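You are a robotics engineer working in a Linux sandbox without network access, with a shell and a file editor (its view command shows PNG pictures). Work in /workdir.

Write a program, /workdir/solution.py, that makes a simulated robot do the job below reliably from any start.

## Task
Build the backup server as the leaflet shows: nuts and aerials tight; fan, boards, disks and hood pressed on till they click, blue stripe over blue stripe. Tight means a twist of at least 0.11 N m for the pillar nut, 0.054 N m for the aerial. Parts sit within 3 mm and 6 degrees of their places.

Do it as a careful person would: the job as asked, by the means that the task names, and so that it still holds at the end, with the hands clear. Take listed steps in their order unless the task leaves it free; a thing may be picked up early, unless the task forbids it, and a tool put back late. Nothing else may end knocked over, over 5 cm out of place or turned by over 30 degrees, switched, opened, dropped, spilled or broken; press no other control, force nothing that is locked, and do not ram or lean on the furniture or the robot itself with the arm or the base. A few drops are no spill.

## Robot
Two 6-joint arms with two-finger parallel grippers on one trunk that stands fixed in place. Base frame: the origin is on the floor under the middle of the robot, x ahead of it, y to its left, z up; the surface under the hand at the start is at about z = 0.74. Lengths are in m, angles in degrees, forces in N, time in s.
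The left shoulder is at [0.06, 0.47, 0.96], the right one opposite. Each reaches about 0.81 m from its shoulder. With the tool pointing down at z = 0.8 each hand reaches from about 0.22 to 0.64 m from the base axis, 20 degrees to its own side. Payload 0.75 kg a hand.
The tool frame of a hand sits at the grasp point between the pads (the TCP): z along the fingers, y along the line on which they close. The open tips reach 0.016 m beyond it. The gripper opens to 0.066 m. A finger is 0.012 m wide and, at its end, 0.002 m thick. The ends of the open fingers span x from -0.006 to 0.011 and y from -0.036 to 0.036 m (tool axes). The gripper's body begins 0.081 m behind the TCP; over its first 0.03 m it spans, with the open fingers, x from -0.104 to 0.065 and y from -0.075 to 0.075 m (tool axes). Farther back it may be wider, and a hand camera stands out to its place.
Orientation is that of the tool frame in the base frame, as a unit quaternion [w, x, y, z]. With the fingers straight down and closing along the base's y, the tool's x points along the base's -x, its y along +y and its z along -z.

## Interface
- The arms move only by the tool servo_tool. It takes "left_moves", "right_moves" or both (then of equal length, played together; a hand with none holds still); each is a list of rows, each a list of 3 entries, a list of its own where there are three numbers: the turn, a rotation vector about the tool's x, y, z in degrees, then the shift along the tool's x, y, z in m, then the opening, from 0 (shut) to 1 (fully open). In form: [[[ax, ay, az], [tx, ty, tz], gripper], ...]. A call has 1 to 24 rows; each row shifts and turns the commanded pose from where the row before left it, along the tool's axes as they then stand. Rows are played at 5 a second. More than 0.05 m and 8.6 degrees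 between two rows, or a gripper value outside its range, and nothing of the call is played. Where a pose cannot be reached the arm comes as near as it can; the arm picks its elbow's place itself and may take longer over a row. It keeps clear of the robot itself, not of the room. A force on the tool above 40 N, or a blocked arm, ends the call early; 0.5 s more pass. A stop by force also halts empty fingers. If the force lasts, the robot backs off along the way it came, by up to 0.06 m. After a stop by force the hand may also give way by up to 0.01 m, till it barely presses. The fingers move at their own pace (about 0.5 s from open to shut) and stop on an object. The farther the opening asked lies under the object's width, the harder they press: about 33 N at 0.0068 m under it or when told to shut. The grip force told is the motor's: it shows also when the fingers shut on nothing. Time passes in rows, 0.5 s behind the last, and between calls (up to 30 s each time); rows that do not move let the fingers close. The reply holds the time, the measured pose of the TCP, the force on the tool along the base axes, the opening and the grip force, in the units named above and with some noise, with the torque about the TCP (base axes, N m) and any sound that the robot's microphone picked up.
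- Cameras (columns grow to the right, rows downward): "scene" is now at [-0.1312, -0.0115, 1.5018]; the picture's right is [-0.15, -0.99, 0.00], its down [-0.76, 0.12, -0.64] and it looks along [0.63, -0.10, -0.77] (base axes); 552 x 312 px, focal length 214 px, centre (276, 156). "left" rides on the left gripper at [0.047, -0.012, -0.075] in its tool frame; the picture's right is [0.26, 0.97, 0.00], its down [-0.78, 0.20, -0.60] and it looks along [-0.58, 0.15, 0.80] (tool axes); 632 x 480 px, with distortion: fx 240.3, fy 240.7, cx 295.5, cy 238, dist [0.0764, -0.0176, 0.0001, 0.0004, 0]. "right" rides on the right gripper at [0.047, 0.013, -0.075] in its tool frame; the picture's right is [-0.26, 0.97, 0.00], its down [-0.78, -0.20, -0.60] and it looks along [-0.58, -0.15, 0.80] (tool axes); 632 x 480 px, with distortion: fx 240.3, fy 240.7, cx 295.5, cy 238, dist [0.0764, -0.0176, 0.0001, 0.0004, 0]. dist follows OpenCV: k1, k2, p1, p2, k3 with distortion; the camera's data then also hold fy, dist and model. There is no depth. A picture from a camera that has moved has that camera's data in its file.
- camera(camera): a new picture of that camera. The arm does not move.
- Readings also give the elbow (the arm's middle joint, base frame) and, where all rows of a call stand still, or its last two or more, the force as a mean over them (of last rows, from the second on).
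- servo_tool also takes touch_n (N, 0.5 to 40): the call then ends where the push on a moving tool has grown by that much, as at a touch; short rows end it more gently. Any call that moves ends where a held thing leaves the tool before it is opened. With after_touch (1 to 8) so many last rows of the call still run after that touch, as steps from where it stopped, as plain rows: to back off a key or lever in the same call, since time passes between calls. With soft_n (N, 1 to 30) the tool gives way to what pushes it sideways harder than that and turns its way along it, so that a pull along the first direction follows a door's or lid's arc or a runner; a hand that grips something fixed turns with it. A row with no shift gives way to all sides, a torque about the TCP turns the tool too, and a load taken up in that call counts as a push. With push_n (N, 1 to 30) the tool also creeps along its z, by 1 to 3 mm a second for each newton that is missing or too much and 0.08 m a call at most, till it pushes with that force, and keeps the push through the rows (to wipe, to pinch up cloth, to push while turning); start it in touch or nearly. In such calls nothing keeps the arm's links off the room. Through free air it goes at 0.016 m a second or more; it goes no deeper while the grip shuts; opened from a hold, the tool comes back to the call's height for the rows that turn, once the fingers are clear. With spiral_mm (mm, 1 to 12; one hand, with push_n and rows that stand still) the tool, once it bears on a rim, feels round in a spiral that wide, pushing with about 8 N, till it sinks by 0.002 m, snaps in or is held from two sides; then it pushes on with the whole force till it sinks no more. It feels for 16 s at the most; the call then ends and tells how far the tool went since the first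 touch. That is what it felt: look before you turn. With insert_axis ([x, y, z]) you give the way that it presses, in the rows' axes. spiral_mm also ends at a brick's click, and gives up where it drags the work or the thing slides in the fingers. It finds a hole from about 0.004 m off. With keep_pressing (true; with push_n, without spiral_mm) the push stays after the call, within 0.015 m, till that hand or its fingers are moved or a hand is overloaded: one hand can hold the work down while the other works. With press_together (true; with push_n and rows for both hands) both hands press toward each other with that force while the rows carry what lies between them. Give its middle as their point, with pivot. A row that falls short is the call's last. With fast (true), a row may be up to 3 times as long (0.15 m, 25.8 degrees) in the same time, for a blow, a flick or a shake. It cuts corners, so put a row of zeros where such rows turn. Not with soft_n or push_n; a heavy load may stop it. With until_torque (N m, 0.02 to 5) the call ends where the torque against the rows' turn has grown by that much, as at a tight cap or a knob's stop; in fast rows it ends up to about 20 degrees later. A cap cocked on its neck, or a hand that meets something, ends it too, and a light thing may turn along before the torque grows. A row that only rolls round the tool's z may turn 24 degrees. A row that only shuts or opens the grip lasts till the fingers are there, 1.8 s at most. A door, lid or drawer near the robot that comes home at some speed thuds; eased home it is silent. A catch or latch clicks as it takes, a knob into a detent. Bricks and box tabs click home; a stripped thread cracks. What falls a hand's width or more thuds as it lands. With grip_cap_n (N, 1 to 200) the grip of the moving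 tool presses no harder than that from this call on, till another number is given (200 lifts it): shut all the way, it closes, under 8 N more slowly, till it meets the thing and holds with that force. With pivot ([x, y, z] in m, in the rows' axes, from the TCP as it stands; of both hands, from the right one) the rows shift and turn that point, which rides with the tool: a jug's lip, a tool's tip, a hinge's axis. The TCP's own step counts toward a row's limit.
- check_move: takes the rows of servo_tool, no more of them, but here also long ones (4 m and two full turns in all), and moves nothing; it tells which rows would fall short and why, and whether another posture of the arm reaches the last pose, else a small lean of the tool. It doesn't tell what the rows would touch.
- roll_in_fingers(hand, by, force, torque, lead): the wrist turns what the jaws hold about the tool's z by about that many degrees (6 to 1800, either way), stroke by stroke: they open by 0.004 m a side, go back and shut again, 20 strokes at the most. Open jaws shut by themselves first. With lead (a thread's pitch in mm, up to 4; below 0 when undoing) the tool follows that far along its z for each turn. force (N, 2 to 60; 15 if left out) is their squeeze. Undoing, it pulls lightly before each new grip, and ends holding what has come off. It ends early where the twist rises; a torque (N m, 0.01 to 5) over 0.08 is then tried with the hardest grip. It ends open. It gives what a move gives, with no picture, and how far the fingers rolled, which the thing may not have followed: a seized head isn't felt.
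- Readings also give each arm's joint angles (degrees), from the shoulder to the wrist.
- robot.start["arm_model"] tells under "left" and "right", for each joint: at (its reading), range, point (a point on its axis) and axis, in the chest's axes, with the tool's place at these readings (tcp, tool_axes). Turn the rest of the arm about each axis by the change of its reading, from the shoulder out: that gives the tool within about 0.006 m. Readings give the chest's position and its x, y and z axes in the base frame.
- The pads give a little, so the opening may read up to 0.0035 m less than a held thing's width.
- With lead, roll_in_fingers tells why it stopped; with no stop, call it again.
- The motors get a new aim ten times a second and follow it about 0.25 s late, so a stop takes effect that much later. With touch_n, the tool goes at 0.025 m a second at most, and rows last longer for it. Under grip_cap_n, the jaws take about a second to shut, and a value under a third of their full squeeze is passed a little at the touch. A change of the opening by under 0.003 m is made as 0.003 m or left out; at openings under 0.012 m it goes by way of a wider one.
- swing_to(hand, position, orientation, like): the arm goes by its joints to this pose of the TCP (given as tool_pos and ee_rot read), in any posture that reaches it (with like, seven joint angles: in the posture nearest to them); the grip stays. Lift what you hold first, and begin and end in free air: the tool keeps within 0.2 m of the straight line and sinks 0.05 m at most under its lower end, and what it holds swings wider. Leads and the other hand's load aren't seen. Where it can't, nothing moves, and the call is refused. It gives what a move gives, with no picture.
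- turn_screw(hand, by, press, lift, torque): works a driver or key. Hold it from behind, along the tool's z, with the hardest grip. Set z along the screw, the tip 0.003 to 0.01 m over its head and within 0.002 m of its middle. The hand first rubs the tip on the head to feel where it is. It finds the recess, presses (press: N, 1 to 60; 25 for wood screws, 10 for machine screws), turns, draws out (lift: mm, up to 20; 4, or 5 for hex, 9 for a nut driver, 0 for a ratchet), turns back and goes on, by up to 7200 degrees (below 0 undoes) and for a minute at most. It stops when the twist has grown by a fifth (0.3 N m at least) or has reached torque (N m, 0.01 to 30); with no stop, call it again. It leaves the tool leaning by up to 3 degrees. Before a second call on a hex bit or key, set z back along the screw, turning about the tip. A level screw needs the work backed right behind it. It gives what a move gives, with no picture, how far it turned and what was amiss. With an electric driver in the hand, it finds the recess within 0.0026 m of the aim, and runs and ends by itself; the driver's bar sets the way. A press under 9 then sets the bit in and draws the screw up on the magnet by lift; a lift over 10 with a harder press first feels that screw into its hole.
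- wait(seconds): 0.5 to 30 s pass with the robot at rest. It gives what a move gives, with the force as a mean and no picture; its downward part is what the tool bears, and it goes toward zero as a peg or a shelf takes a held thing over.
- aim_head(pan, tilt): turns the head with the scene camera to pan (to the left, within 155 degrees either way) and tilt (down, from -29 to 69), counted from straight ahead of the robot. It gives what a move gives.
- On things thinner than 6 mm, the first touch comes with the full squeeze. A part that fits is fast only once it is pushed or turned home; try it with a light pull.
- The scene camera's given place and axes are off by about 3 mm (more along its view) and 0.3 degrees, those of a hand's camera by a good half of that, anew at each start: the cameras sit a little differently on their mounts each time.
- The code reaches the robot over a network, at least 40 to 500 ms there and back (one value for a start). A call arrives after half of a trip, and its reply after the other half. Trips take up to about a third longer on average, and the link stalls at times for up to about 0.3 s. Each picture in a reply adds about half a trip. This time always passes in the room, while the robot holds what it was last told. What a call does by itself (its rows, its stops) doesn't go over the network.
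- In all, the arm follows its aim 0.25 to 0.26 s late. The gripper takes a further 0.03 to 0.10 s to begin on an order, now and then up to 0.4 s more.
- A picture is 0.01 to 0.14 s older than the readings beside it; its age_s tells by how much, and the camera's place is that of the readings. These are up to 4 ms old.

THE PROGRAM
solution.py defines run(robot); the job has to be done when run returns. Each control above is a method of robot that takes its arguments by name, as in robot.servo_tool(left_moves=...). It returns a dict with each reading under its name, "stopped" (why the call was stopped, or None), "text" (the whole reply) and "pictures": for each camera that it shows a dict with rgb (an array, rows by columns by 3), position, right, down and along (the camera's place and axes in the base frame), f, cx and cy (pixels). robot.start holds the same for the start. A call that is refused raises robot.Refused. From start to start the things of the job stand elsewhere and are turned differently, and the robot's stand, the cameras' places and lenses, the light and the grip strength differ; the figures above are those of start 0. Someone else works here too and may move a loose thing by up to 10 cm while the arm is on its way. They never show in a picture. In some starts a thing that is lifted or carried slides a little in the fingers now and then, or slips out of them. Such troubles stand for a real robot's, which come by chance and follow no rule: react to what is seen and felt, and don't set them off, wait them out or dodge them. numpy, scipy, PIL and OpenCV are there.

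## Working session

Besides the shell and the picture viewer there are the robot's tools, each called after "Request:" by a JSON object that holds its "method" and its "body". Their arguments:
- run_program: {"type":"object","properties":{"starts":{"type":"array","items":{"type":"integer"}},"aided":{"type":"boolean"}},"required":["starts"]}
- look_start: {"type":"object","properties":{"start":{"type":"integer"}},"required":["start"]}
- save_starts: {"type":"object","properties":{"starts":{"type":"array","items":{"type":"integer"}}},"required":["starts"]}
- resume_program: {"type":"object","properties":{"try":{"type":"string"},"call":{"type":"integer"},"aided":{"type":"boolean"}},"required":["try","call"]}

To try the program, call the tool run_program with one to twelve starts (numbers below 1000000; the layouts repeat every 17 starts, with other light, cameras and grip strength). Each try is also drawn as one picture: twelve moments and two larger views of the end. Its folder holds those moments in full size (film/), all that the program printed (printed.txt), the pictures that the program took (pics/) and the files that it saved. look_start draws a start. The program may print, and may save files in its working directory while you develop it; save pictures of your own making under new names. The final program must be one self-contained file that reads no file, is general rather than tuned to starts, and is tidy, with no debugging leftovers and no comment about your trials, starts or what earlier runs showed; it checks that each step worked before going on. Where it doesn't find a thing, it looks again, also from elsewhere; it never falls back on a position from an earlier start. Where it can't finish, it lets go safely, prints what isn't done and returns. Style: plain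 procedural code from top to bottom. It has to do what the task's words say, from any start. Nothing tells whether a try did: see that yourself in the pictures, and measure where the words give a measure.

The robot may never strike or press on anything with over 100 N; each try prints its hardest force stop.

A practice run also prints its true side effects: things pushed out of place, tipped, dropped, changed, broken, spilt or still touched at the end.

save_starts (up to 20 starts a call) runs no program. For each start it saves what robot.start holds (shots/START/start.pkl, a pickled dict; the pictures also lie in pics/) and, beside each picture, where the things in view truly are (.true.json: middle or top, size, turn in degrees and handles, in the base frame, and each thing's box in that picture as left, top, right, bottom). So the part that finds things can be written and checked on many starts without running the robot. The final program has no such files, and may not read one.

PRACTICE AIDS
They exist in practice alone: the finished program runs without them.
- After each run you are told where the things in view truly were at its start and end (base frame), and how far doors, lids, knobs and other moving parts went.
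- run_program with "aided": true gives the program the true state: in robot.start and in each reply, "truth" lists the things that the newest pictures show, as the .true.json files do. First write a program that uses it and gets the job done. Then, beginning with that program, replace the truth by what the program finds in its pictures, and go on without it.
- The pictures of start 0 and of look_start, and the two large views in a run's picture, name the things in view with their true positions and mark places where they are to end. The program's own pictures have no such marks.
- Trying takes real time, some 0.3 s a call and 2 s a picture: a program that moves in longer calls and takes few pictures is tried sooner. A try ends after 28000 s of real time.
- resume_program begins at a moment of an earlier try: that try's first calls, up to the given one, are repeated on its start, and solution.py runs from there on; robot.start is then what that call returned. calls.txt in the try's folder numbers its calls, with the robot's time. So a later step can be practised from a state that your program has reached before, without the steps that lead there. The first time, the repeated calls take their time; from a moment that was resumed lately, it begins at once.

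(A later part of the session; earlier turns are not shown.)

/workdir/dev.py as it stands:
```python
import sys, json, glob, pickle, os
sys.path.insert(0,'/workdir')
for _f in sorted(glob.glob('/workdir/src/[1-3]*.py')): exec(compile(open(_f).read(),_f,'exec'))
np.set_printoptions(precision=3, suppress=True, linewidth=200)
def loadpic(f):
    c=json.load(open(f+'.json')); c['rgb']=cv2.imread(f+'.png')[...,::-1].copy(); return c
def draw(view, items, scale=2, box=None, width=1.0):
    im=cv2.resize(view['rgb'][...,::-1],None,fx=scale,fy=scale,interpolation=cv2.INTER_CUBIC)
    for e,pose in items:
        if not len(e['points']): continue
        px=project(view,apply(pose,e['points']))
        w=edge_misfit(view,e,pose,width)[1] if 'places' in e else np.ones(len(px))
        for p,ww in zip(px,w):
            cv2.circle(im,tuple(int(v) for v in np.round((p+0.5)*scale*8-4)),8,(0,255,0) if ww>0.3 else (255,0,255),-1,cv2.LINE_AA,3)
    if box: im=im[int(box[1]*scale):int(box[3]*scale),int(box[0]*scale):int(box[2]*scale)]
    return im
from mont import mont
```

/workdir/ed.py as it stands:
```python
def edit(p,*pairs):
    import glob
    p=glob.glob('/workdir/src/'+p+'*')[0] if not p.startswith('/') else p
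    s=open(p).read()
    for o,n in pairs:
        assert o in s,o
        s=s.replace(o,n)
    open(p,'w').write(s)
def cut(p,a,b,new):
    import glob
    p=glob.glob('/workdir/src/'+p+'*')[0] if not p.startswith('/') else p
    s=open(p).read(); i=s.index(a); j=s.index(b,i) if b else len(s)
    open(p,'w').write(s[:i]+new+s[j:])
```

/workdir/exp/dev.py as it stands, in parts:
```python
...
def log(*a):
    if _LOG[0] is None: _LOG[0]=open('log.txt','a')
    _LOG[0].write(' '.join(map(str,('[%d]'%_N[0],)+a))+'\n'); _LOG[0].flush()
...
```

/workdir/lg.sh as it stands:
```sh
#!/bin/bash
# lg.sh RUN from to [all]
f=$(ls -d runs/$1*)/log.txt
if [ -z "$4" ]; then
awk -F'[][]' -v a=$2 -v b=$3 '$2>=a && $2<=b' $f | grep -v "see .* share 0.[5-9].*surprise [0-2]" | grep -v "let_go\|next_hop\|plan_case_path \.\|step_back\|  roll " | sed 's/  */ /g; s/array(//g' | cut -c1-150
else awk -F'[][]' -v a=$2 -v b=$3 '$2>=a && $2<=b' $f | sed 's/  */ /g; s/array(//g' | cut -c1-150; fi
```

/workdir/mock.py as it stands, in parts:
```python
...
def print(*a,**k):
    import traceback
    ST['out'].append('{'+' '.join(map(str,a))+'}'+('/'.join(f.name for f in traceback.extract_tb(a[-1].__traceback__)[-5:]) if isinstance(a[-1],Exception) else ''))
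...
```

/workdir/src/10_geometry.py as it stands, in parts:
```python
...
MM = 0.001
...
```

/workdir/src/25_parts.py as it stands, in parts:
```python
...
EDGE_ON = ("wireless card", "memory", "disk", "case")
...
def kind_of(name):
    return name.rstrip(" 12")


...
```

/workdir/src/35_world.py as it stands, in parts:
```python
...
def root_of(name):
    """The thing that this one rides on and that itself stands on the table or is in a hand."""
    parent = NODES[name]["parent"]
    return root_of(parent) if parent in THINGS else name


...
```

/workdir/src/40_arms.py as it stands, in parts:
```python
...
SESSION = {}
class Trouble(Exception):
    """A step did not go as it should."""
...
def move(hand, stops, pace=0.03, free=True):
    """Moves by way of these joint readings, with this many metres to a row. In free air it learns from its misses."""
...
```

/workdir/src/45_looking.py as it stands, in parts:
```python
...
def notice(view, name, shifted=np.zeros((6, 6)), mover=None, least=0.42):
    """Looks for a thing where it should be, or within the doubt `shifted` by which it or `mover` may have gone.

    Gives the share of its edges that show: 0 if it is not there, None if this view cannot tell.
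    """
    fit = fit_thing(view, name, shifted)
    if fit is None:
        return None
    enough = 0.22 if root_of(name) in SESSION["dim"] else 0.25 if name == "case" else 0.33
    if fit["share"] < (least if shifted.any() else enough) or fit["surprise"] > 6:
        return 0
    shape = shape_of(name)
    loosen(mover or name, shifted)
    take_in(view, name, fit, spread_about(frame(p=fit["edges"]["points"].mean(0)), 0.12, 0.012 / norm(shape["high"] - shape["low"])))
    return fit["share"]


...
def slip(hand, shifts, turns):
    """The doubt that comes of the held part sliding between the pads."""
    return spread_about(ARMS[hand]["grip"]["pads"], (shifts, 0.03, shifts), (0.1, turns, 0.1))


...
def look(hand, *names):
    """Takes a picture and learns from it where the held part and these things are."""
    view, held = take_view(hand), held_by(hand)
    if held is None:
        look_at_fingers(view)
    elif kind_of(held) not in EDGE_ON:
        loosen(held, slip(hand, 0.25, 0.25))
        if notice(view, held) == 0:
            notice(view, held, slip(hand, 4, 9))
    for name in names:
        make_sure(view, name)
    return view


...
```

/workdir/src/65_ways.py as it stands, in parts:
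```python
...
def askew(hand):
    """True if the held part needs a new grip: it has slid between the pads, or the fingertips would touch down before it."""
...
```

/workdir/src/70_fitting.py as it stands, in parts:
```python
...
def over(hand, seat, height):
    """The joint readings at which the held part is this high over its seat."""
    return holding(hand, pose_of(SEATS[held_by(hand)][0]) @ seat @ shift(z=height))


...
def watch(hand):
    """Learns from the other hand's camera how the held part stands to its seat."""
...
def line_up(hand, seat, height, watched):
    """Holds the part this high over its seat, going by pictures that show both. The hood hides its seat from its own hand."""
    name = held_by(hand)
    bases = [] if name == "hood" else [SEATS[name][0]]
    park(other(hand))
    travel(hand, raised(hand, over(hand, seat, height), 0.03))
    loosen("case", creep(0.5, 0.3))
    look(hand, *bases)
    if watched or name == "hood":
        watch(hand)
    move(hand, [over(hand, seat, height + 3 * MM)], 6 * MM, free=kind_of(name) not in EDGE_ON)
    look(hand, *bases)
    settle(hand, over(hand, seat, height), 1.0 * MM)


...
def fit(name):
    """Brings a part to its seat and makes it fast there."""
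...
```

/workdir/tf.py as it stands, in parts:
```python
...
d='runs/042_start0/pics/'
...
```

View /workdir/v/a.png

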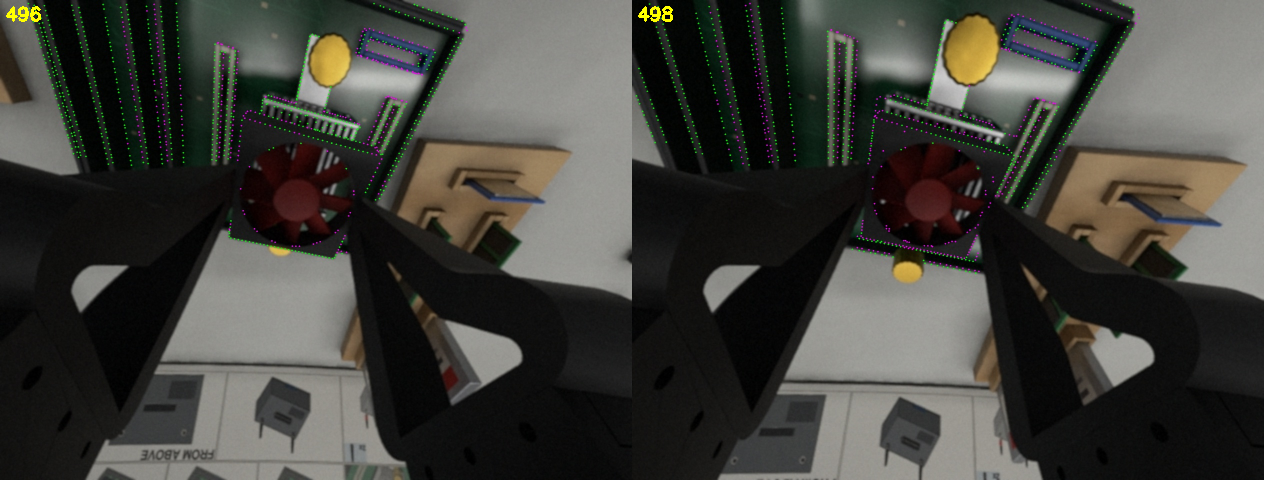

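```bash
cd /workdir; cat > sl2.py <<'EOF'
import glob,re
for f in sorted(glob.glob('runs/06[0-9]*/log.txt')+glob.glob('runs/07*/log.txt')):
    L=open(f).read().split('\n'); prev=None
    for i,l in enumerate(L):
        m=re.match(r'\[(\d+)\]\s+held (.*?) \[(.*?)\] true .* tilt (\d+) est-true \[(.*)\]',l)
        if m:
            c,name=m.group(1),m.group(2)
            S=[re.match(r'\[\d+\]\s+see .*? (True|False) share ([\d.]+) n (\d+) surprise ([\d.]+)',x) for x in L[max(i-12,0):i] if x.startswith('[%s]'%c) and 'see '+name+' ' in x]
            S=[s for s in S if s]
            if len(S)>1 and S[0].group(1)=='False' and 'hood' not in name:
                print(f.split('/')[1][2:].replace('start',''),c,name,'narrow',S[0].group(2),S[0].group(4),'wide',S[1].group(2),S[1].group(4),'| in hand',re.sub(r'\s+',' ',m.group(3)),'| tilt',m.group(4),'e-t',prev and prev[1]==name and re.sub(r'\s+',' ',prev[0]),'->',re.sub(r'\s+',' ',m.group(5)))
            prev=(m.group(5),name)
EOF
python3 sl2.py | cut -c1-170
```

```text
0_132 505 fan narrow 0.07 2.5 wide 0.46 2.1 | in hand  0.5 0. 7. -0.1 -1.6 -0.3 | tilt 1 e-t  4. 2. -0. -> 4. 1. 0.
0_133 344 nut 2 narrow 0.32 1.1 wide 0.36 0.3 | in hand -1.9 -0.1 0.9 0. 1. -0.  | tilt 1 e-t  1. 0. -0. ->  2. -0. 1.
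0_135 394 nut 2 narrow 0.24 1.5 wide 0.37 1.0 | in hand -0.5 -0. -1.1 0.1 -0.3 -0.2 | tilt 1 e-t  1. 3. -0. -> 2. 4. 0.
0_135 416 nut 2 narrow 0.31 0.9 wide 0.42 0.9 | in hand  0.3 0. -0. 0.2 0.2 0.  | tilt 1 e-t  1. 2. -0. ->  2. -0. 1.
0_135 541 fan narrow 0.30 0.8 wide 0.31 1.8 | in hand -0.8 0.1 -0.6 0.1 -0.2 0.  | tilt 0 e-t  1. -0. 0. ->  1. -0. -1.
0_137 361 nut 2 narrow 0.32 5.9 wide 0.29 2.8 | in hand  0.9 0. 3.4 -0. 0.3 0.  | tilt 85 e-t False ->  6. -0. 0.
0_137 514 fan narrow 0.28 0.3 wide 0.23 3.0 | in hand -0.5 -0. -1. -0.1 -0.2 -0.  | tilt 0 e-t  2. -1. -0. -> 5. 2. 1.
0_137 516 fan narrow 0.28 3.1 wide 0.30 2.3 | in hand -0.5 -0. -1. -0.1 -0.2 -0.  | tilt 0 e-t 5. 2. 1. -> 4. 1. 0.
0_139 133 nut 1 narrow 0.32 1.4 wide 0.38 0.7 | in hand  0.4 -0. 0.6 0. 0.1 -0.2 | tilt 2 e-t -2. 2. 1. -> -3. -0. 1.
0_139 240 nut 1 narrow 0.33 1.4 wide 0.39 0.6 | in hand  0.1 -0.1 0.5 -0.1 0.4 0.  | tilt 1 e-t -0. 2. 0. -> -0. 1. 0.
0_139 398 nut 2 narrow 0.33 0.5 wide 0.14 1.8 | in hand -0.6 -0. 0.1 0. 1.3 -0.  | tilt 1 e-t -1. 2. 0. -> -1. 1. 2.
0_139 714 aerial 1 narrow 0.33 2.6 wide 0.49 1.5 | in hand -0.4 0.1 3.9 -0. -2.2 -0.  | tilt 3 e-t 2. 2. 0. -> -1. 2. -6.
0_140 356 nut 2 narrow 0.19 2.2 wide 0.30 0.5 | in hand -1.6 -0.1 -0.5 -0.1 -0.2 -0.  | tilt 0 e-t  4. 2. -0. -> 4. 0. 1.
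0_142 425 nut 2 narrow 0.29 2.3 wide 0.40 0.4 | in hand -0.7 -0.1 0.3 -0.3 0.3 -0.  | tilt 0 e-t  1. -3. -0. ->  1. -7. 1.
0_142 529 fan narrow 0.26 0.8 wide 0.34 2.5 | in hand  0.1 0. 0.6 -0.1 -0.2 -0.2 | tilt 0 e-t  1. -6. 0. ->  2. -5. -0.
0_143 191 nut 1 narrow 0.25 0.7 wide 0.35 0.8 | in hand -0.2 0.1 0.3 -0.1 -0.4 -0.  | tilt 1 e-t  7. 7. -1. -> 6. 5. 1.
1_138 341 nut 2 narrow 0.31 1.4 wide 0.38 0.5 | in hand  0.1 -0. 0.4 -0.2 0.5 0.4 | tilt 8 e-t 1. 1. 2. -> -0. 4. 0.
2_141 217 nut 1 narrow 0.31 0.8 wide 0.40 0.5 | in hand -0.5 0. 1.2 -0.2 0.9 -0.  | tilt 1 e-t  0. 1. -0. ->  4. -1. 0.
2_141 219 nut 1 narrow 0.28 0.7 wide 0.28 1.9 | in hand -0.5 0. 1.2 -0.2 0.9 -0.  | tilt 2 e-t  4. -1. 0. ->  3. -0. 0.
3_147 411 nut 2 narrow 0.27 1.6 wide 0.39 0.6 | in hand  0.8 -0.1 -1. 0.1 -0.3 -0.  | tilt 0 e-t  3. -2. 0. ->  3. -3. 2.
3_147 413 nut 2 narrow 0.24 2.0 wide 0.37 0.8 | in hand  0.8 -0.1 -1. 0.1 -0.3 -0.  | tilt 0 e-t  3. -3. 2. ->  3. -3. 1.
3_147 761 aerial 1 narrow 0.27 2.1 wide 0.49 0.7 | in hand -2.4 0. -0.7 0.2 4.8 0.  | tilt 2 e-t  2. -1. 1. -> -1. -3. 0.
3_148 46 fan narrow 0.23 4.9 wide 0.43 1.3 | in hand  2.2 0. 3.8 0.1 -2.9 0.  | tilt 3 e-t -4. 4. -0. -> -5. 2. -0.
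3_149 233 nut 1 narrow 0.30 0.9 wide 0.32 0.4 | in hand  0.4 -0.2 0.8 0.1 0.2 -0.  | tilt 0 e-t  3. -0. 2. -> 3. 0. 2.
3_149 271 nut 1 narrow 0.32 1.5 wide 0.46 0.5 | in hand  0.6 -0.2 0.9 0. -1.8 -0.  | tilt 2 e-t 3. 0. 2. -> 3. 1. 1.
3_149 279 nut 1 narrow 0.26 2.7 wide 0.28 0.8 | in hand  2.3 -0.2 1.2 0. -3. -0.  | tilt 2 e-t 3. 1. 1. -> 4. 1. 1.
3_150 45 fan narrow 0.48 7.5 wide 0.56 0.9 | in hand  0.2 -0. 1.5 -0. -0.6 -0.  | tilt 0 e-t  1. 1. -1. -> -0. -0. 0.
3_150 327 nut 2 narrow 0.28 0.9 wide 0.32 0.5 | in hand -1.6 -0.1 -0.1 0.2 1.1 0.  | tilt 1 e-t  1. 1. -0. ->  1. -0. 1.
3_151 377 nut 2 narrow 0.33 1.1 wide 0.48 0.9 | in hand -3.6 -0.1 3.7 -0.4 2.3 -0.  | tilt 1 e-t -0. 2. -0. ->  1. 2. -2.
3_152 310 nut 2 narrow 0.28 1.4 wide 0.46 1.3 | in hand  2.7 0. -1.3 0. -6.8 0.  | tilt 1 e-t -0. 2. 0. -> 0. 3. 0.
3_152 459 fan narrow 0.25 1.0 wide 0.32 1.6 | in hand -0.7 0. -0.7 -0. -0.1 -0.3 | tilt 0 e-t -1. -0. -0. ->  0. -0. -0.
3_154 252 nut 1 narrow 0.26 2.0 wide 0.34 0.5 | in hand -0.6 -0. 0.2 -0. 0.6 0.  | tilt 0 e-t  3. -0. -1. ->  3. -0. -0.
3_154 254 nut 1 narrow 0.24 1.7 wide 0.36 0.2 | in hand -0.6 -0. 0.2 -0. 0.6 0.  | tilt 0 e-t  3. -0. -0. ->  3. -0. -0.
3_154 286 nut 1 narrow 0.24 0.7 wide 0.35 0.3 | in hand -0.6 -0. 0.2 -0. 0.6 0.  | tilt 1 e-t  3. -0. -0. ->  3. -0. -1.
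3_154 555 fan narrow 0.28 1.0 wide 0.21 2.6 | in hand  0.4 0. -0.3 0. -0. 0.3 | tilt 0 e-t  2. 0. -0. ->  3. 1. -0.
3_154 557 fan narrow 0.30 1.4 wide 0.38 2.1 | in hand  0.4 0. -0.3 0. -0. 0.3 | tilt 0 e-t  3. 1. -0. -> 4. 1. 0.
3_155 247 nut 1 narrow 0.31 0.3 wide 0.38 0.8 | in hand -0.8 0. -0.3 -0.1 0.3 0.  | tilt 2 e-t  2. 2. -0. -> 3. 1. 0.
7_156 550 fan narrow 0.29 1.0 wide 0.16 1.4 | in hand -0.9 -0.1 -0.5 0. 0. -0.2 | tilt 0 e-t  1. 3. -1. -> -1. 4. -1.
7_157 411 nut 2 narrow 0.29 2.0 wide 0.33 0.4 | in hand  1.2 -0.1 1.2 -0.4 0.2 -0.  | tilt 1 e-t  2. 3. -0. ->  4. -0. 1.
7_159 423 nut 2 narrow 0.24 2.1 wide 0.36 0.7 | in hand  1.1 -0.3 2.5 -0.1 -1.1 -0.  | tilt 6 e-t  1. -8. 3. ->  3. -9. 2.
7_159 861 aerial 2 narrow 0.16 1.8 wide 0.40 0.9 | in hand -1.1 0.2 0.9 0.8 -0.1 0.3 | tilt 3 e-t -3. -2. -1. -> -1. -8. 2.
7_159 863 aerial 2 narrow 0.17 2.1 wide 0.38 0.9 | in hand -1.1 0.2 0.9 0.8 -0.1 0.3 | tilt 3 e-t -1. -8. 2. -> -1. -7. 2.
7_160 208 nut 1 narrow 0.31 0.7 wide 0.39 1.0 | in hand  0.4 0.1 -0.6 0.2 0.2 0.  | tilt 1 e-t  4. 4. -0. -> 4. 3. 0.
7_162 452 fan narrow 0.29 0.7 wide 0.47 1.5 | in hand  3. 0.1 -1.1 -0.1 -5.3 -0.  | tilt 0 e-t -0. -1. -0. ->  1. -2. 1.
7_162 465 fan narrow 0.23 0.9 wide 0.28 2.5 | in hand  3. 0.1 -1.1 -0.1 -5.3 -0.  | tilt 5 e-t  1. -2. 1. ->  2. -2. 0.
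7_162 473 fan narrow 0.32 1.1 wide 0.46 1.3 | in hand  3.6 0. -4.7 -0.1 -0.3 -0.  | tilt 0 e-t  2. -2. 0. ->  4. -3. 4.
7_162 496 fan narrow 0.25 2.8 wide 0.29 1.9 | in hand  3.6 0. -4.7 -0.1 -0.3 -0.  | tilt 3 e-t  4. -3. 4. ->  4. -3. 4.
7_162 504 fan narrow 0.28 2.1 wide 0.08 1.7 | in hand  1.4 0.1 -0.7 -0.2 -3.7 -0.  | tilt 0 e-t  4. -3. 4. ->  1. -2. 0.
7_163 227 nut 1 narrow 0.29 0.9 wide 0.38 0.7 | in hand -0.3 -0.1 -1. -0.1 0.4 0.  | tilt 1 e-t 3. 2. 0. ->  2. -0. 2.
7_164 503 fan narrow 0.22 8.1 wide 0.37 1.2 | in hand -0.2 0.1 -1.1 -0. 0.1 -0.1 | tilt 1 e-t  2. -1. -0. ->  4. -2. 4.
7_164 505 fan narrow 0.25 2.6 wide 0.28 2.5 | in hand -0.2 0.1 -1.1 -0. 0.1 -0.1 | tilt 1 e-t  4. -2. 4. ->  4. -2. 4.
7_164 527 fan narrow 0.29 5.3 wide 0.34 1.0 | in hand -0.2 0.1 -1.1 -0. 0.1 -0.1 | tilt 3 e-t  4. -2. 4. ->  4. -2. 3.
7_164 537 fan narrow 0.29 3.6 wide 0.11 2.4 | in hand -0.2 0.1 -1.1 -0. 0.1 -0.1 | tilt 3 e-t  4. -2. 3. ->  3. -2. 3.
7_164 563 fan narrow 0.32 2.8 wide 0.38 2.7 | in hand -0. 0.1 1.3 0.2 -0.2 -0.3 | tilt 2 e-t  4. -2. 0. ->  3. -2. 0.
7_166 146 heat sink narrow 0.22 3.3 wide 0.63 1.9 | in hand -0.1 0. 4.7 -0.2 -0.2 -0.2 | tilt 0 e-t 3. 1. 1. ->  3. 0. -1.
7_166 325 nut 2 narrow 0.31 1.3 wide 0.52 0.8 | in hand -1.1 -0. 4.3 0.1 4.3 -0.  | tilt 1 e-t 3. 0. 1. ->  3. -1. 0.
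7_167 319 nut 2 narrow 0.32 0.7 wide 0.42 0.3 | in hand  0.6 -0. 1. 0.2 -0. -0.  | tilt 1 e-t  1. -0. 1. ->  1. -1. 0.
8_164 69 fan narrow 0.40 10.9 wide 0.62 1.3 | in hand  0.5 0. 3.4 0.1 -1.1 -0.  | tilt 1 e-t  3. -2. 0. ->  2. -2. 1.
8_168 213 nut 1 narrow 0.16 1.7 wide 0.31 0.4 | in hand  0.2 0.1 0.3 -0.1 0.1 0.  | tilt 1 e-t -3. 2. -0. -> -1. 0. 1.
8_168 215 nut 1 narrow 0.24 2.4 wide 0.32 0.6 | in hand  0.2 0.1 0.3 -0.1 0.1 0.  | tilt 1 e-t -1. 0. 1. -> -1. -0. 0.
8_168 329 nut 2 narrow 0.30 0.5 wide 0.49 1.1 | in hand -1.7 -0.1 4.6 0.4 2.5 0.  | tilt 1 e-t -2. 0. -0. ->  1. 1. -2.
8_168 725 aerial 1 narrow 0.28 1.1 wide 0.18 1.2 | in hand -0.3 0.1 0.3 0.4 -0.3 0.1 | tilt 1 e-t -3. -0. -1. ->  0. 1. -1.
8_168 727 aerial 1 narrow 0.32 1.1 wide 0.33 1.0 | in hand -0.3 0.1 0.3 0.4 -0.3 0.1 | tilt 1 e-t  0. 1. -1. -> -0. 1. -1.
8_169 48 heat sink narrow 0.20 2.9 wide 0.54 1.7 | in hand  1. 0. 5.8 0. -1.4 0.  | tilt 2 e-t -0. 1. -0. -> 1. 3. 1.
8_169 195 nut 1 narrow 0.30 1.9 wide 0.36 0.2 | in hand -0.5 -0.1 -0.3 0.2 -0.2 0.  | tilt 0 e-t -1. -1. 1. -> -0. -1. 1.
8_169 495 fan narrow 0.29 0.7 wide 0.17 2.4 | in hand  0. 0. -0.8 -0. 0. -0.1 | tilt 1 e-t  0. -1. -1. -> -0. -0. 0.
8_170 265 nut 1 narrow 0.32 0.5 wide 0.39 0.9 | in hand -0.9 -0.1 0.6 0. 1.7 0.  | tilt 1 e-t -3. 1. -1. -> -3. 1. -1.
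8_174 305 nut 2 narrow 0.26 1.5 wide 0.29 0.7 | in hand -1.8 -0.1 1.1 -0.1 0.9 -0.  | tilt 1 e-t  4. 2. -1. -> 4. 1. 1.
8_174 307 nut 2 narrow 0.30 1.1 wide 0.32 0.3 | in hand -1.8 -0.1 1.1 -0.1 0.9 -0.  | tilt 1 e-t 4. 1. 1. -> 4. 0. 1.
8_174 416 fan narrow 0.23 1.0 wide 0.39 2.1 | in hand  0.8 0. 0. 0.1 0.1 -0.2 | tilt 1 e-t 3. 1. 0. ->  4. 2. -0.
8_175 528 fan narrow 0.27 1.4 wide 0.36 2.6 | in hand -0.5 0.1 -0.2 0.4 0.1 0.  | tilt 0 e-t  4. -1. 0. ->  5. -1. -1.
8_176 351 nut 2 narrow 0.29 2.5 wide 0.39 0.5 | in hand -0.5 -0.1 0.2 0. -0.2 0.  | tilt 0 e-t  2. -3. 0. ->  3. -7. 1.
8_176 453 fan narrow 0.23 1.0 wide 0.32 1.6 | in hand -0.1 -0. 0.6 -0.1 -0.4 -0.  | tilt 0 e-t  1. -5. -0. ->  1. -5. 0.
8_177 215 nut 1 narrow 0.30 1.8 wide 0.39 0.4 | in hand -2.4 0.1 -0.4 0.3 1.2 -0.  | tilt 1 e-t  5. 6. -1. -> 5. 4. 0.
8_177 246 nut 1 narrow 0.32 1.0 wide 0.34 0.4 | in hand -2.7 0.1 -0.3 0.2 1.4 -0.  | tilt 2 e-t 5. 4. 0. -> 5. 4. 1.
1_179 320 nut 2 narrow 0.29 0.4 wide 0.40 0.6 | in hand -1. -0.1 0.4 -0.1 1.5 -0.  | tilt 1 e-t  1. -2. 1. ->  1. -2. 1.
1_180 191 nut 1 narrow 0.29 1.1 wide 0.50 0.6 | in hand -0.5 0.1 0.8 -0.1 2.8 0.  | tilt 0 e-t  2. -0. -1. ->  0. -1. -1.
1_181 355 nut 2 narrow 0.32 0.5 wide 0.35 0.2 | in hand  0.4 -0.1 2.1 -0.1 -0.5 -0.  | tilt 1 e-t  4. -5. 2. ->  4. -5. 2.
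1_181 555 fan narrow 0.30 1.1 wide 0.27 2.4 | in hand  0.5 0.1 -1.1 0. 0.1 0.1 | tilt 0 e-t  3. -2. -1. ->  3. -3. -1.
1_182 46 fan narrow 0.19 4.2 wide 0.47 1.2 | in hand -0.2 -0. 4.6 -0. -0.2 -0.  | tilt 0 e-t -3. 4. -0. -> -5. 2. -0.
1_183 505 fan narrow 0.32 0.7 wide 0.25 1.3 | in hand  0.9 0. -0.1 -0. 0.1 0.1 | tilt 0 e-t  3. 2. -0. ->  3. 2. -0.
1_184 219 nut 1 narrow 0.29 2.7 wide 0.37 0.7 | in hand -0.1 -0.1 0.4 -0. -0.2 -0.  | tilt 1 e-t  1. -1. 0. ->  1. -2. 0.
1_184 258 nut 1 narrow 0.32 0.7 wide 0.35 0.4 | in hand -0.9 -0.1 0.1 -0.1 0.6 -0.  | tilt 5 e-t  1. -2. 1. ->  2. -3. 0.
1_184 378 nut 2 narrow 0.24 0.9 wide 0.23 0.8 | in hand  0.1 -0.1 1.1 -0. 0.6 -0.  | tilt 1 e-t  2. -2. -0. ->  2. -2. -0.
1_184 498 fan narrow 0.28 0.6 wide 0.49 2.3 | in hand  7.9 0. -4.4 -0.1 -14.4 -0.4 | tilt 0 e-t  2. -2. -0. -> -3. -1. 3.
1_184 524 fan narrow 0.02 1.8 wide 0.12 0.9 | in hand  7.9 0. -4.4 -0.1 -14.4 -0.4 | tilt 2 e-t -3. -1. 3. -> -2. -1. 3.
1_184 573 fan narrow 0.31 0.2 wide 0.39 2.7 | in hand  1.3 0.1 0.6 0.1 -0.1 -0.2 | tilt 0 e-t  2. -2. -0. ->  1. -1. -0.
1_184 575 fan narrow 0.30 1.1 wide 0.26 1.4 | in hand  1.3 0.1 0.6 0.1 -0.1 -0.2 | tilt 0 e-t  1. -1. -0. ->  1. -1. -1.
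1_185 238 nut 1 narrow 0.23 2.3 wide 0.40 0.6 | in hand 0.6 0.1 0.5 0.1 0.1 0.  | tilt 1 e-t -3. 1. -1. -> -3. 0. -0.
1_185 683 aerial 1 narrow 0.28 0.3 wide 0.28 0.1 | in hand -0.7 0.3 0.1 0.8 -0.2 0.3 | tilt 1 e-t -4. -1. -1. -> -0. 1. -1.
1_185 685 aerial 1 narrow 0.27 0.6 wide 0.16 1.9 | in hand -0.7 0.3 0.1 0.8 -0.2 0.3 | tilt 1 e-t -0. 1. -1. -> -0. 1. -1.
1_186 194 nut 1 narrow 0.25 1.0 wide 0.44 0.7 | in hand -2.7 -0.1 1.7 0. 1.6 0.  | tilt 0 e-t -1. -1. 0. -> -1. -0. -2.
1_187 528 fan narrow 0.11 4.0 wide 0.27 3.2 | in hand  1.4 -0. -0.6 -0.1 -0.1 -0.2 | tilt 4 e-t -4. 1. -1. -> -3. 0. 6.
1_187 530 fan narrow 0.39 8.0 wide 0.41 2.2 | in hand  1.4 -0. -0.6 -0.1 -0.1 -0.2 | tilt 4 e-t -3. 0. 6. -> -3. 0. 6.
1_187 550 fan narrow 0.22 4.6 wide 0.32 2.8 | in hand  1.4 -0. -0.6 -0.1 -0.1 -0.2 | tilt 2 e-t -3. 0. 6. -> -2. -0. 6.
1_187 576 fan narrow 0.31 4.5 wide 0.41 2.5 | in hand  3. -0.1 0.5 -0. -0. -0.3 | tilt 2 e-t -3. 3. 5. -> -3. 3. 4.
1_187 586 fan narrow 0.29 4.3 wide 0.25 2.1 | in hand  3. -0.1 0.5 -0. -0. -0.3 | tilt 2 e-t -3. 3. 4. -> -3. 2. 4.
1_187 601 fan narrow 0.37 6.6 wide 0.18 3.0 | in hand  3. -0.1 0.5 -0. -0. -0.3 | tilt 1 e-t -3. 2. 4. -> -2. 3. 4.
1_188 371 nut 2 narrow 0.29 1.1 wide 0.38 0.6 | in hand -0.9 0. 1. 0.3 1.8 0.  | tilt 2 e-t  2. 0. -0. ->  2. -1. 0.
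```

```bash
cd /workdir; cat > /tmp/e1.py <<'EOF'
from ed import *
edit('45', ('''    enough = 0.22 if root_of(name) in SESSION["dim"] else 0.25 if name == "case" else 0.33
    if fit["share"] < (least if shifted.any() else enough) or fit["surprise"] > 6:
''','''    dim = root_of(name) in SESSION["dim"] or name in ("case", "fan") and fit["surprise"] < 2
    if fit["share"] < (least if shifted.any() else 0.22 if dim else 0.33) or fit["surprise"] > 6:
'''),
('''            notice(view, held, slip(hand, 4, 9))
''','''            view["puzzling"] = notice(view, held, slip(hand, 4, 9)) == 0
'''))
edit('70', ('''    look(hand, *bases)
    if watched or name == "hood":
        watch(hand)
    move(hand, [over(hand, seat, height + 3 * MM)], 6 * MM, free=kind_of(name) not in EDGE_ON)
    look(hand, *bases)
''','''    views = [look(hand, *bases)]
    if watched or name == "hood":
        watch(hand)
    move(hand, [over(hand, seat, height + 3 * MM)], 6 * MM, free=kind_of(name) not in EDGE_ON)
    views.append(look(hand, *bases))
    if name in ("processor", "heat sink", "fan") and not watched and (askew(hand) or all(view.get("puzzling") for view in views)):
        raise Trouble("the " + name + " has slid between the pads")
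'''))
EOF
PYTHONPATH=. python3 /tmp/e1.py; sed -n '/^def line_up/,/^def push_down/p' src/70_fitting.py; sed -n '/^def notice/,/^def face_of/p' src/45_looking.py;  ./lg.sh 071_start178 30 260 | grep -v "see\|push to\|line_up\|take_again\|carrying" | head -60
```

```text
def line_up(hand, seat, height, watched):
    """Holds the part this high over its seat, going by pictures that show both. The hood hides its seat from its own hand."""
    name = held_by(hand)
    bases = [] if name == "hood" else [SEATS[name][0]]
    park(other(hand))
    travel(hand, raised(hand, over(hand, seat, height), 0.03))
    loosen("case", creep(0.5, 0.3))
    views = [look(hand, *bases)]
    if watched or name == "hood":
        watch(hand)
    move(hand, [over(hand, seat, height + 3 * MM)], 6 * MM, free=kind_of(name) not in EDGE_ON)
    views.append(look(hand, *bases))
    if name in ("processor", "heat sink", "fan") and not watched and (askew(hand) or all(view.get("puzzling") for view in views)):
        raise Trouble("the " + name + " has slid between the pads")
    settle(hand, over(hand, seat, height), 1.0 * MM)


def push_down(hand, seat, height, force, rows=3):
def notice(view, name, shifted=np.zeros((6, 6)), mover=None, least=0.42):
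    """Looks for a thing where it should be, or within the doubt `shifted` by which it or `mover` may have gone.

    Gives the share of its edges that show: 0 if it is not there, None if this view cannot tell.
    """
    fit = fit_thing(view, name, shifted)
    if fit is None:
        return None
    dim = root_of(name) in SESSION["dim"] or name in ("case", "fan") and fit["surprise"] < 2
    if fit["share"] < (least if shifted.any() else 0.22 if dim else 0.33) or fit["surprise"] > 6:
        return 0
    shape = shape_of(name)
    loosen(mover or name, shifted)
    take_in(view, name, fit, spread_about(frame(p=fit["edges"]["points"].mean(0)), 0.12, 0.012 / norm(shape["high"] - shape["low"])))
    return fit["share"]


def face_of(name):
[31] CHECKPOINT survey call 31
[31] plan_case_path done 21s 
[31] pick left fan [375 162 740 98 0] lean 0 w 46 at [0. 0. 7.]
[36] lose fan
[36] PRINT Setback with the processor: the fan is not where it was
[36] CHECKPOINT setback1 call 36
[64] find_small fan .
[64] find_small done 2s (None, [429., 178., 740.]), np.float64(1.0), 'true [0.427, 0.179, 0.746] yaw -80.0 tilt 0 est-true [ 2. -1. -0.]')
[64] plan_case_path done 8s 
[64] pick left fan [ 429 178 740 -170 0] lean 0 w 46 at [0. 0. 7.]
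[74] pick done 10s ('F [ 1.9 -0.8 0.1] T [ 0.06 0.06 -0.04] w 44.8 sq 32', [-0.8, 0. , -0.5, -0. , -0.2, -0. ]))
[76] held fan [-1.6 0. -0.6 0.1 -0.1 -0.2] true [0.426, 0.178, 0.775] yaw -80.0 tilt 0 est-true [ 1. -1. 0.]
[76] put left [464 282 740 15 0]
[80] held fan [-1.6 0.1 -0.7 0.2 -0.2 -0.2] true [0.463, 0.284, 0.774] yaw 105.0 tilt 1 est-true [-0. -1. 1.]
[86] put done 13s F [ 1.3 -0.2 -2.4] T [ 0.01 -0.11 0.03] w 55.9 sq 0
[86] draw_case .
[86] pick left case [552 129 740 -81 0] lean 8 w 10 at [13. 0. 16.]
[96] pick done 12s ('F [-7.9 4.2 2.5] T [-0.18 -0.11 -0.09] w 9.5 sq 32', [-0.4, 0. , -0.8, 0. , 0. , -0. ]))
[119] draw_case done 42s ([ 1.6, -3.7, -0. , -0. , -0. , 0.1]), 'true [0.426, 0.118, 0.757] yaw 33.0 tilt 0 est-true [ 3. -2. 0.]')
[119] pick left processor [317 24 761 -83 0] lean 0 w 38 at [0. 0. 2.]
[128] pick done 9s ('F [-2.1 2. 2.6] T [-0.09 -0.05 0.04] w 36.5 sq 32', [-0.2, 0. , 0.2, 0. , -0.2, 0. ]))
[130] held processor [-0.3 0.1 0.1 -0. -0.6 0.2] true [0.314, 0.026, 0.793] yaw -83.0 tilt 1 est-true [ 2. -2. -1.]
[135] held processor [-0. 0.1 -0. -0.1 -1.2 0.2] true [0.4, 0.101, 0.797] yaw 33.0 tilt 1 est-true [ 1. -2. -1.]
[137] held processor [ 0.2 0.1 -0.2 0. -1.7 0.2] true [0.399, 0.1, 0.77] yaw 33.0 tilt 2 est-true [ 1. -2. -1.]
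[144] BUILT processor True calls 113 real 186 true [0.399, 0.099, 0.76] yaw 34.0 tilt 0 est-true [ 2. -1. -0.]
[144] CHECKPOINT done processor call 144
[144] pick left heat sink [365 242 740 103 0] lean 0 w 46 at [ 0. 0. 14.]
[152] pick done 7s ('F [0.9 0.1 8.7] T [ 0.02 0.2 -0.12] w 45.2 sq 32', [-0.1, 0. , -0.3, 0. , -0.2, 0. ]))
[154] held heat sink [ 0.3 0.1 -0.6 0.1 -0.3 -0.2] true [0.362, 0.244, 0.782] yaw -77.0 tilt 0 est-true [ 1. -1. 0.]
[158] held heat sink [ 0.3 0.1 -0.6 0.1 -0.2 -0.2] true [0.398, 0.099, 0.818] yaw 32.0 tilt 1 est-true [ 2. -1. -1.]
[160] held heat sink [ 0.3 0.1 -0.7 0.1 -0.2 -0.2] true [0.398, 0.1, 0.793] yaw 33.0 tilt 0 est-true [ 2. -1. -0.]
[168] BUILT heat sink True calls 24 real 27 true [0.398, 0.1, 0.775] yaw 33.0 tilt 0 est-true [ 3. -2. 0.]
[168] CHECKPOINT done heat sink call 168
[168] pick right nut 1 [ 391 -75 744 -177 82] lean -82 w 15 at [ 0. 0. 28.]
[186] lose nut 1
[186] MISSED nut 1 wanted 14.8 F [ 1.4 -0.5 12.8] T [-0.45 -0.97 -0.08] w 0.0 sq 25
[186] PRINT Setback with the nut 1: the nut 1 is not where it was
[186] CHECKPOINT setback2 call 186
[216] find_small nut 1 .
[216] close_views nut 1 [377. -80. 747.]
[233] EXAMINED nut 1 True 4s evidence 0.58 tilt 81 true [0.374, -0.079, 0.747] yaw -10.0 tilt 83 est-true [ 1. -1. 2.]
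[233] find_small done 24s (None, [387., -70., 747.]), np.float64(0.16), 'true [0.374, -0.079, 0.747] yaw -10.0 tilt 83 est-true [ 1. -1. 2.]')
[233] pick left nut 1 [387 -70 747 -71 81] lean -97 w 9 at [ 0. 0. 14.]
[242] pick done 10s ('F [-4.5 6.5 1.7] T [-0.01 -0.09 0.02] w 8.7 sq 32', [ 0.9, -0. , -0.3, 0. , 0.1, -0. ]))
[243] <servo_tool> stopped in row 6 (left hand): the held thing left the tool; the commanded pose is now the measured one ['stopped in row 6 (left han
[244] lose nut 1
[244] PRINT Setback with the nut 1: the nut 1 is not where it was
[244] CHECKPOINT setback3 call 244
```

```bash
cd /workdir; ls; wc -l src/*.py; cat build.py
```

```text
allmock.sh
allplan.sh
an1.py
an2.py
an3.py
an4.py
an_d.py
an_mv.py
an_mv2.py
an_mv3.py
an_mv4.py
an_mv5.py
an_mv6.py
an_n.py
an_p.py
ba0.py
base_explore.py
build.py
c3.py
c4.py
c5.py
c6.py
c_case.py
c_case2.py
c_models.py
c_nut.py
c_nut2.py
c_nut3.py
c_parts.py
c_pts.py
c_pts2.py
cal2.py
calib.py
casefits.pkl
ckcam.py
clean_v1.py
dev.py
drops.py
e1.py
ed.py
exp
fing0.py
fing1.py
fitsag.py
full.py
kerr.py
kin.py
lay.py
lg.sh
m.py
mock.py
mock2.py
models_p.py
mont.py
pics
plot.py
pushes.py
res.sh
rp.py
runs
sh1.py
shots
sl.py
sl2.py
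solution.py
src
src_old
start0
sv.py
t1.py
t10.py
t11.py
t12.py
t13.py
t14.py
t15.py
t16.py
t17.py
t18.py
t19.py
t2.py
t3.py
t4.py
t5.py
t6.py
t7.py
t8.py
t9.py
t_plan.py
t_search.py
tf.py
tf2.py
truth_tab.py
tw.py
v
    86 src/10_geometry.py
    60 src/15_kinematics.py
   125 src/20_shapes.py
   119 src/25_parts.py
   230 src/30_vision.py
   172 src/35_world.py
   198 src/40_arms.py
   126 src/42_room.py
   184 src/45_looking.py
   473 src/47_search.py
   201 src/50_grips.py
   113 src/55_case.py
   164 src/60_handling.py
    94 src/65_ways.py
   321 src/70_fitting.py
    72 src/80_job.py
  2738 total
import sys,glob
parts=[open(f).read() for f in sorted(glob.glob('/workdir/src/*.py'))]
for f in sys.argv[1:]: parts.append('\n\n'+open(f).read())
open('/workdir/solution.py','w').write(''.join(parts))
compile(''.join(parts),'solution.py','exec')
```

```bash
cd /workdir; python3 build.py exp/dev.py exp/fitlog.py; (WATCH=1 timeout 400 python3 mock.py 3 2>&1 | tail -30)
```

```text
3 heat:l0 v fan:r0 v nut :l-67 v case:l0@-79 ->0.53,0.06,23 case:l-24@45 ->0.35,0.09,93 proc:l-8 {Setback with the processor: 'NoneType' object has no attribute 'get'}fit/enter/enter/line_up/<genexpr> v proc:l0 {Setback with the processor: 'NoneType' object has no attribute 'get'}fit/enter/enter/line_up/<genexpr> v proc:l0 {Setback with the processor: 'NoneType' object has no attribute 'get'}fit/enter/enter/line_up/<genexpr> v proc:l0 {Setback with the processor: 'NoneType' object has no attribute 'get'}fit/enter/enter/line_up/<genexpr> v proc:l0 {Setback with the processor: 'NoneType' object has no attribute 'get'}fit/enter/enter/line_up/<genexpr> v proc:l-8 {Setback with the processor: 'NoneType' object has no attribute 'get'}fit/enter/enter/line_up/<genexpr> v proc:l8 {Setback with the processor: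 'NoneType' object has no attribute 'get'}fit/enter/enter/line_up/<genexpr> v proc:l8 {Setback with the processor: 'NoneType' object has no attribute 'get'}fit/enter/enter/line_up/<genexpr> v proc:l-8 {Setback with the processor: 'NoneType' object has no attribute 'get'}fit/enter/enter/line_up/<genexpr> v proc:l-8 {Setback with the processor: 'NoneType' object has no attribute 'get'}fit/enter/enter/line_up/<genexpr> v {Not done: processor, heat sink, nut 1, nut 2, fan, wireless card, memory 1, memory 2, disk 1, disk 2, hood, aerial 1, aerial 2} | calls 544 rows 3184 est 1072s cpu 96
      gap -1.9 processor put/put/leave
      gap -1.9 processor leave/let_go/relax
      gap -1.9 processor put/put/leave/let_go/set_width
      gap -1.7 processor put/put/leave
      gap -1.7 processor leave/let_go/relax
      gap -1.7 processor put/put/leave/let_go/set_width
```

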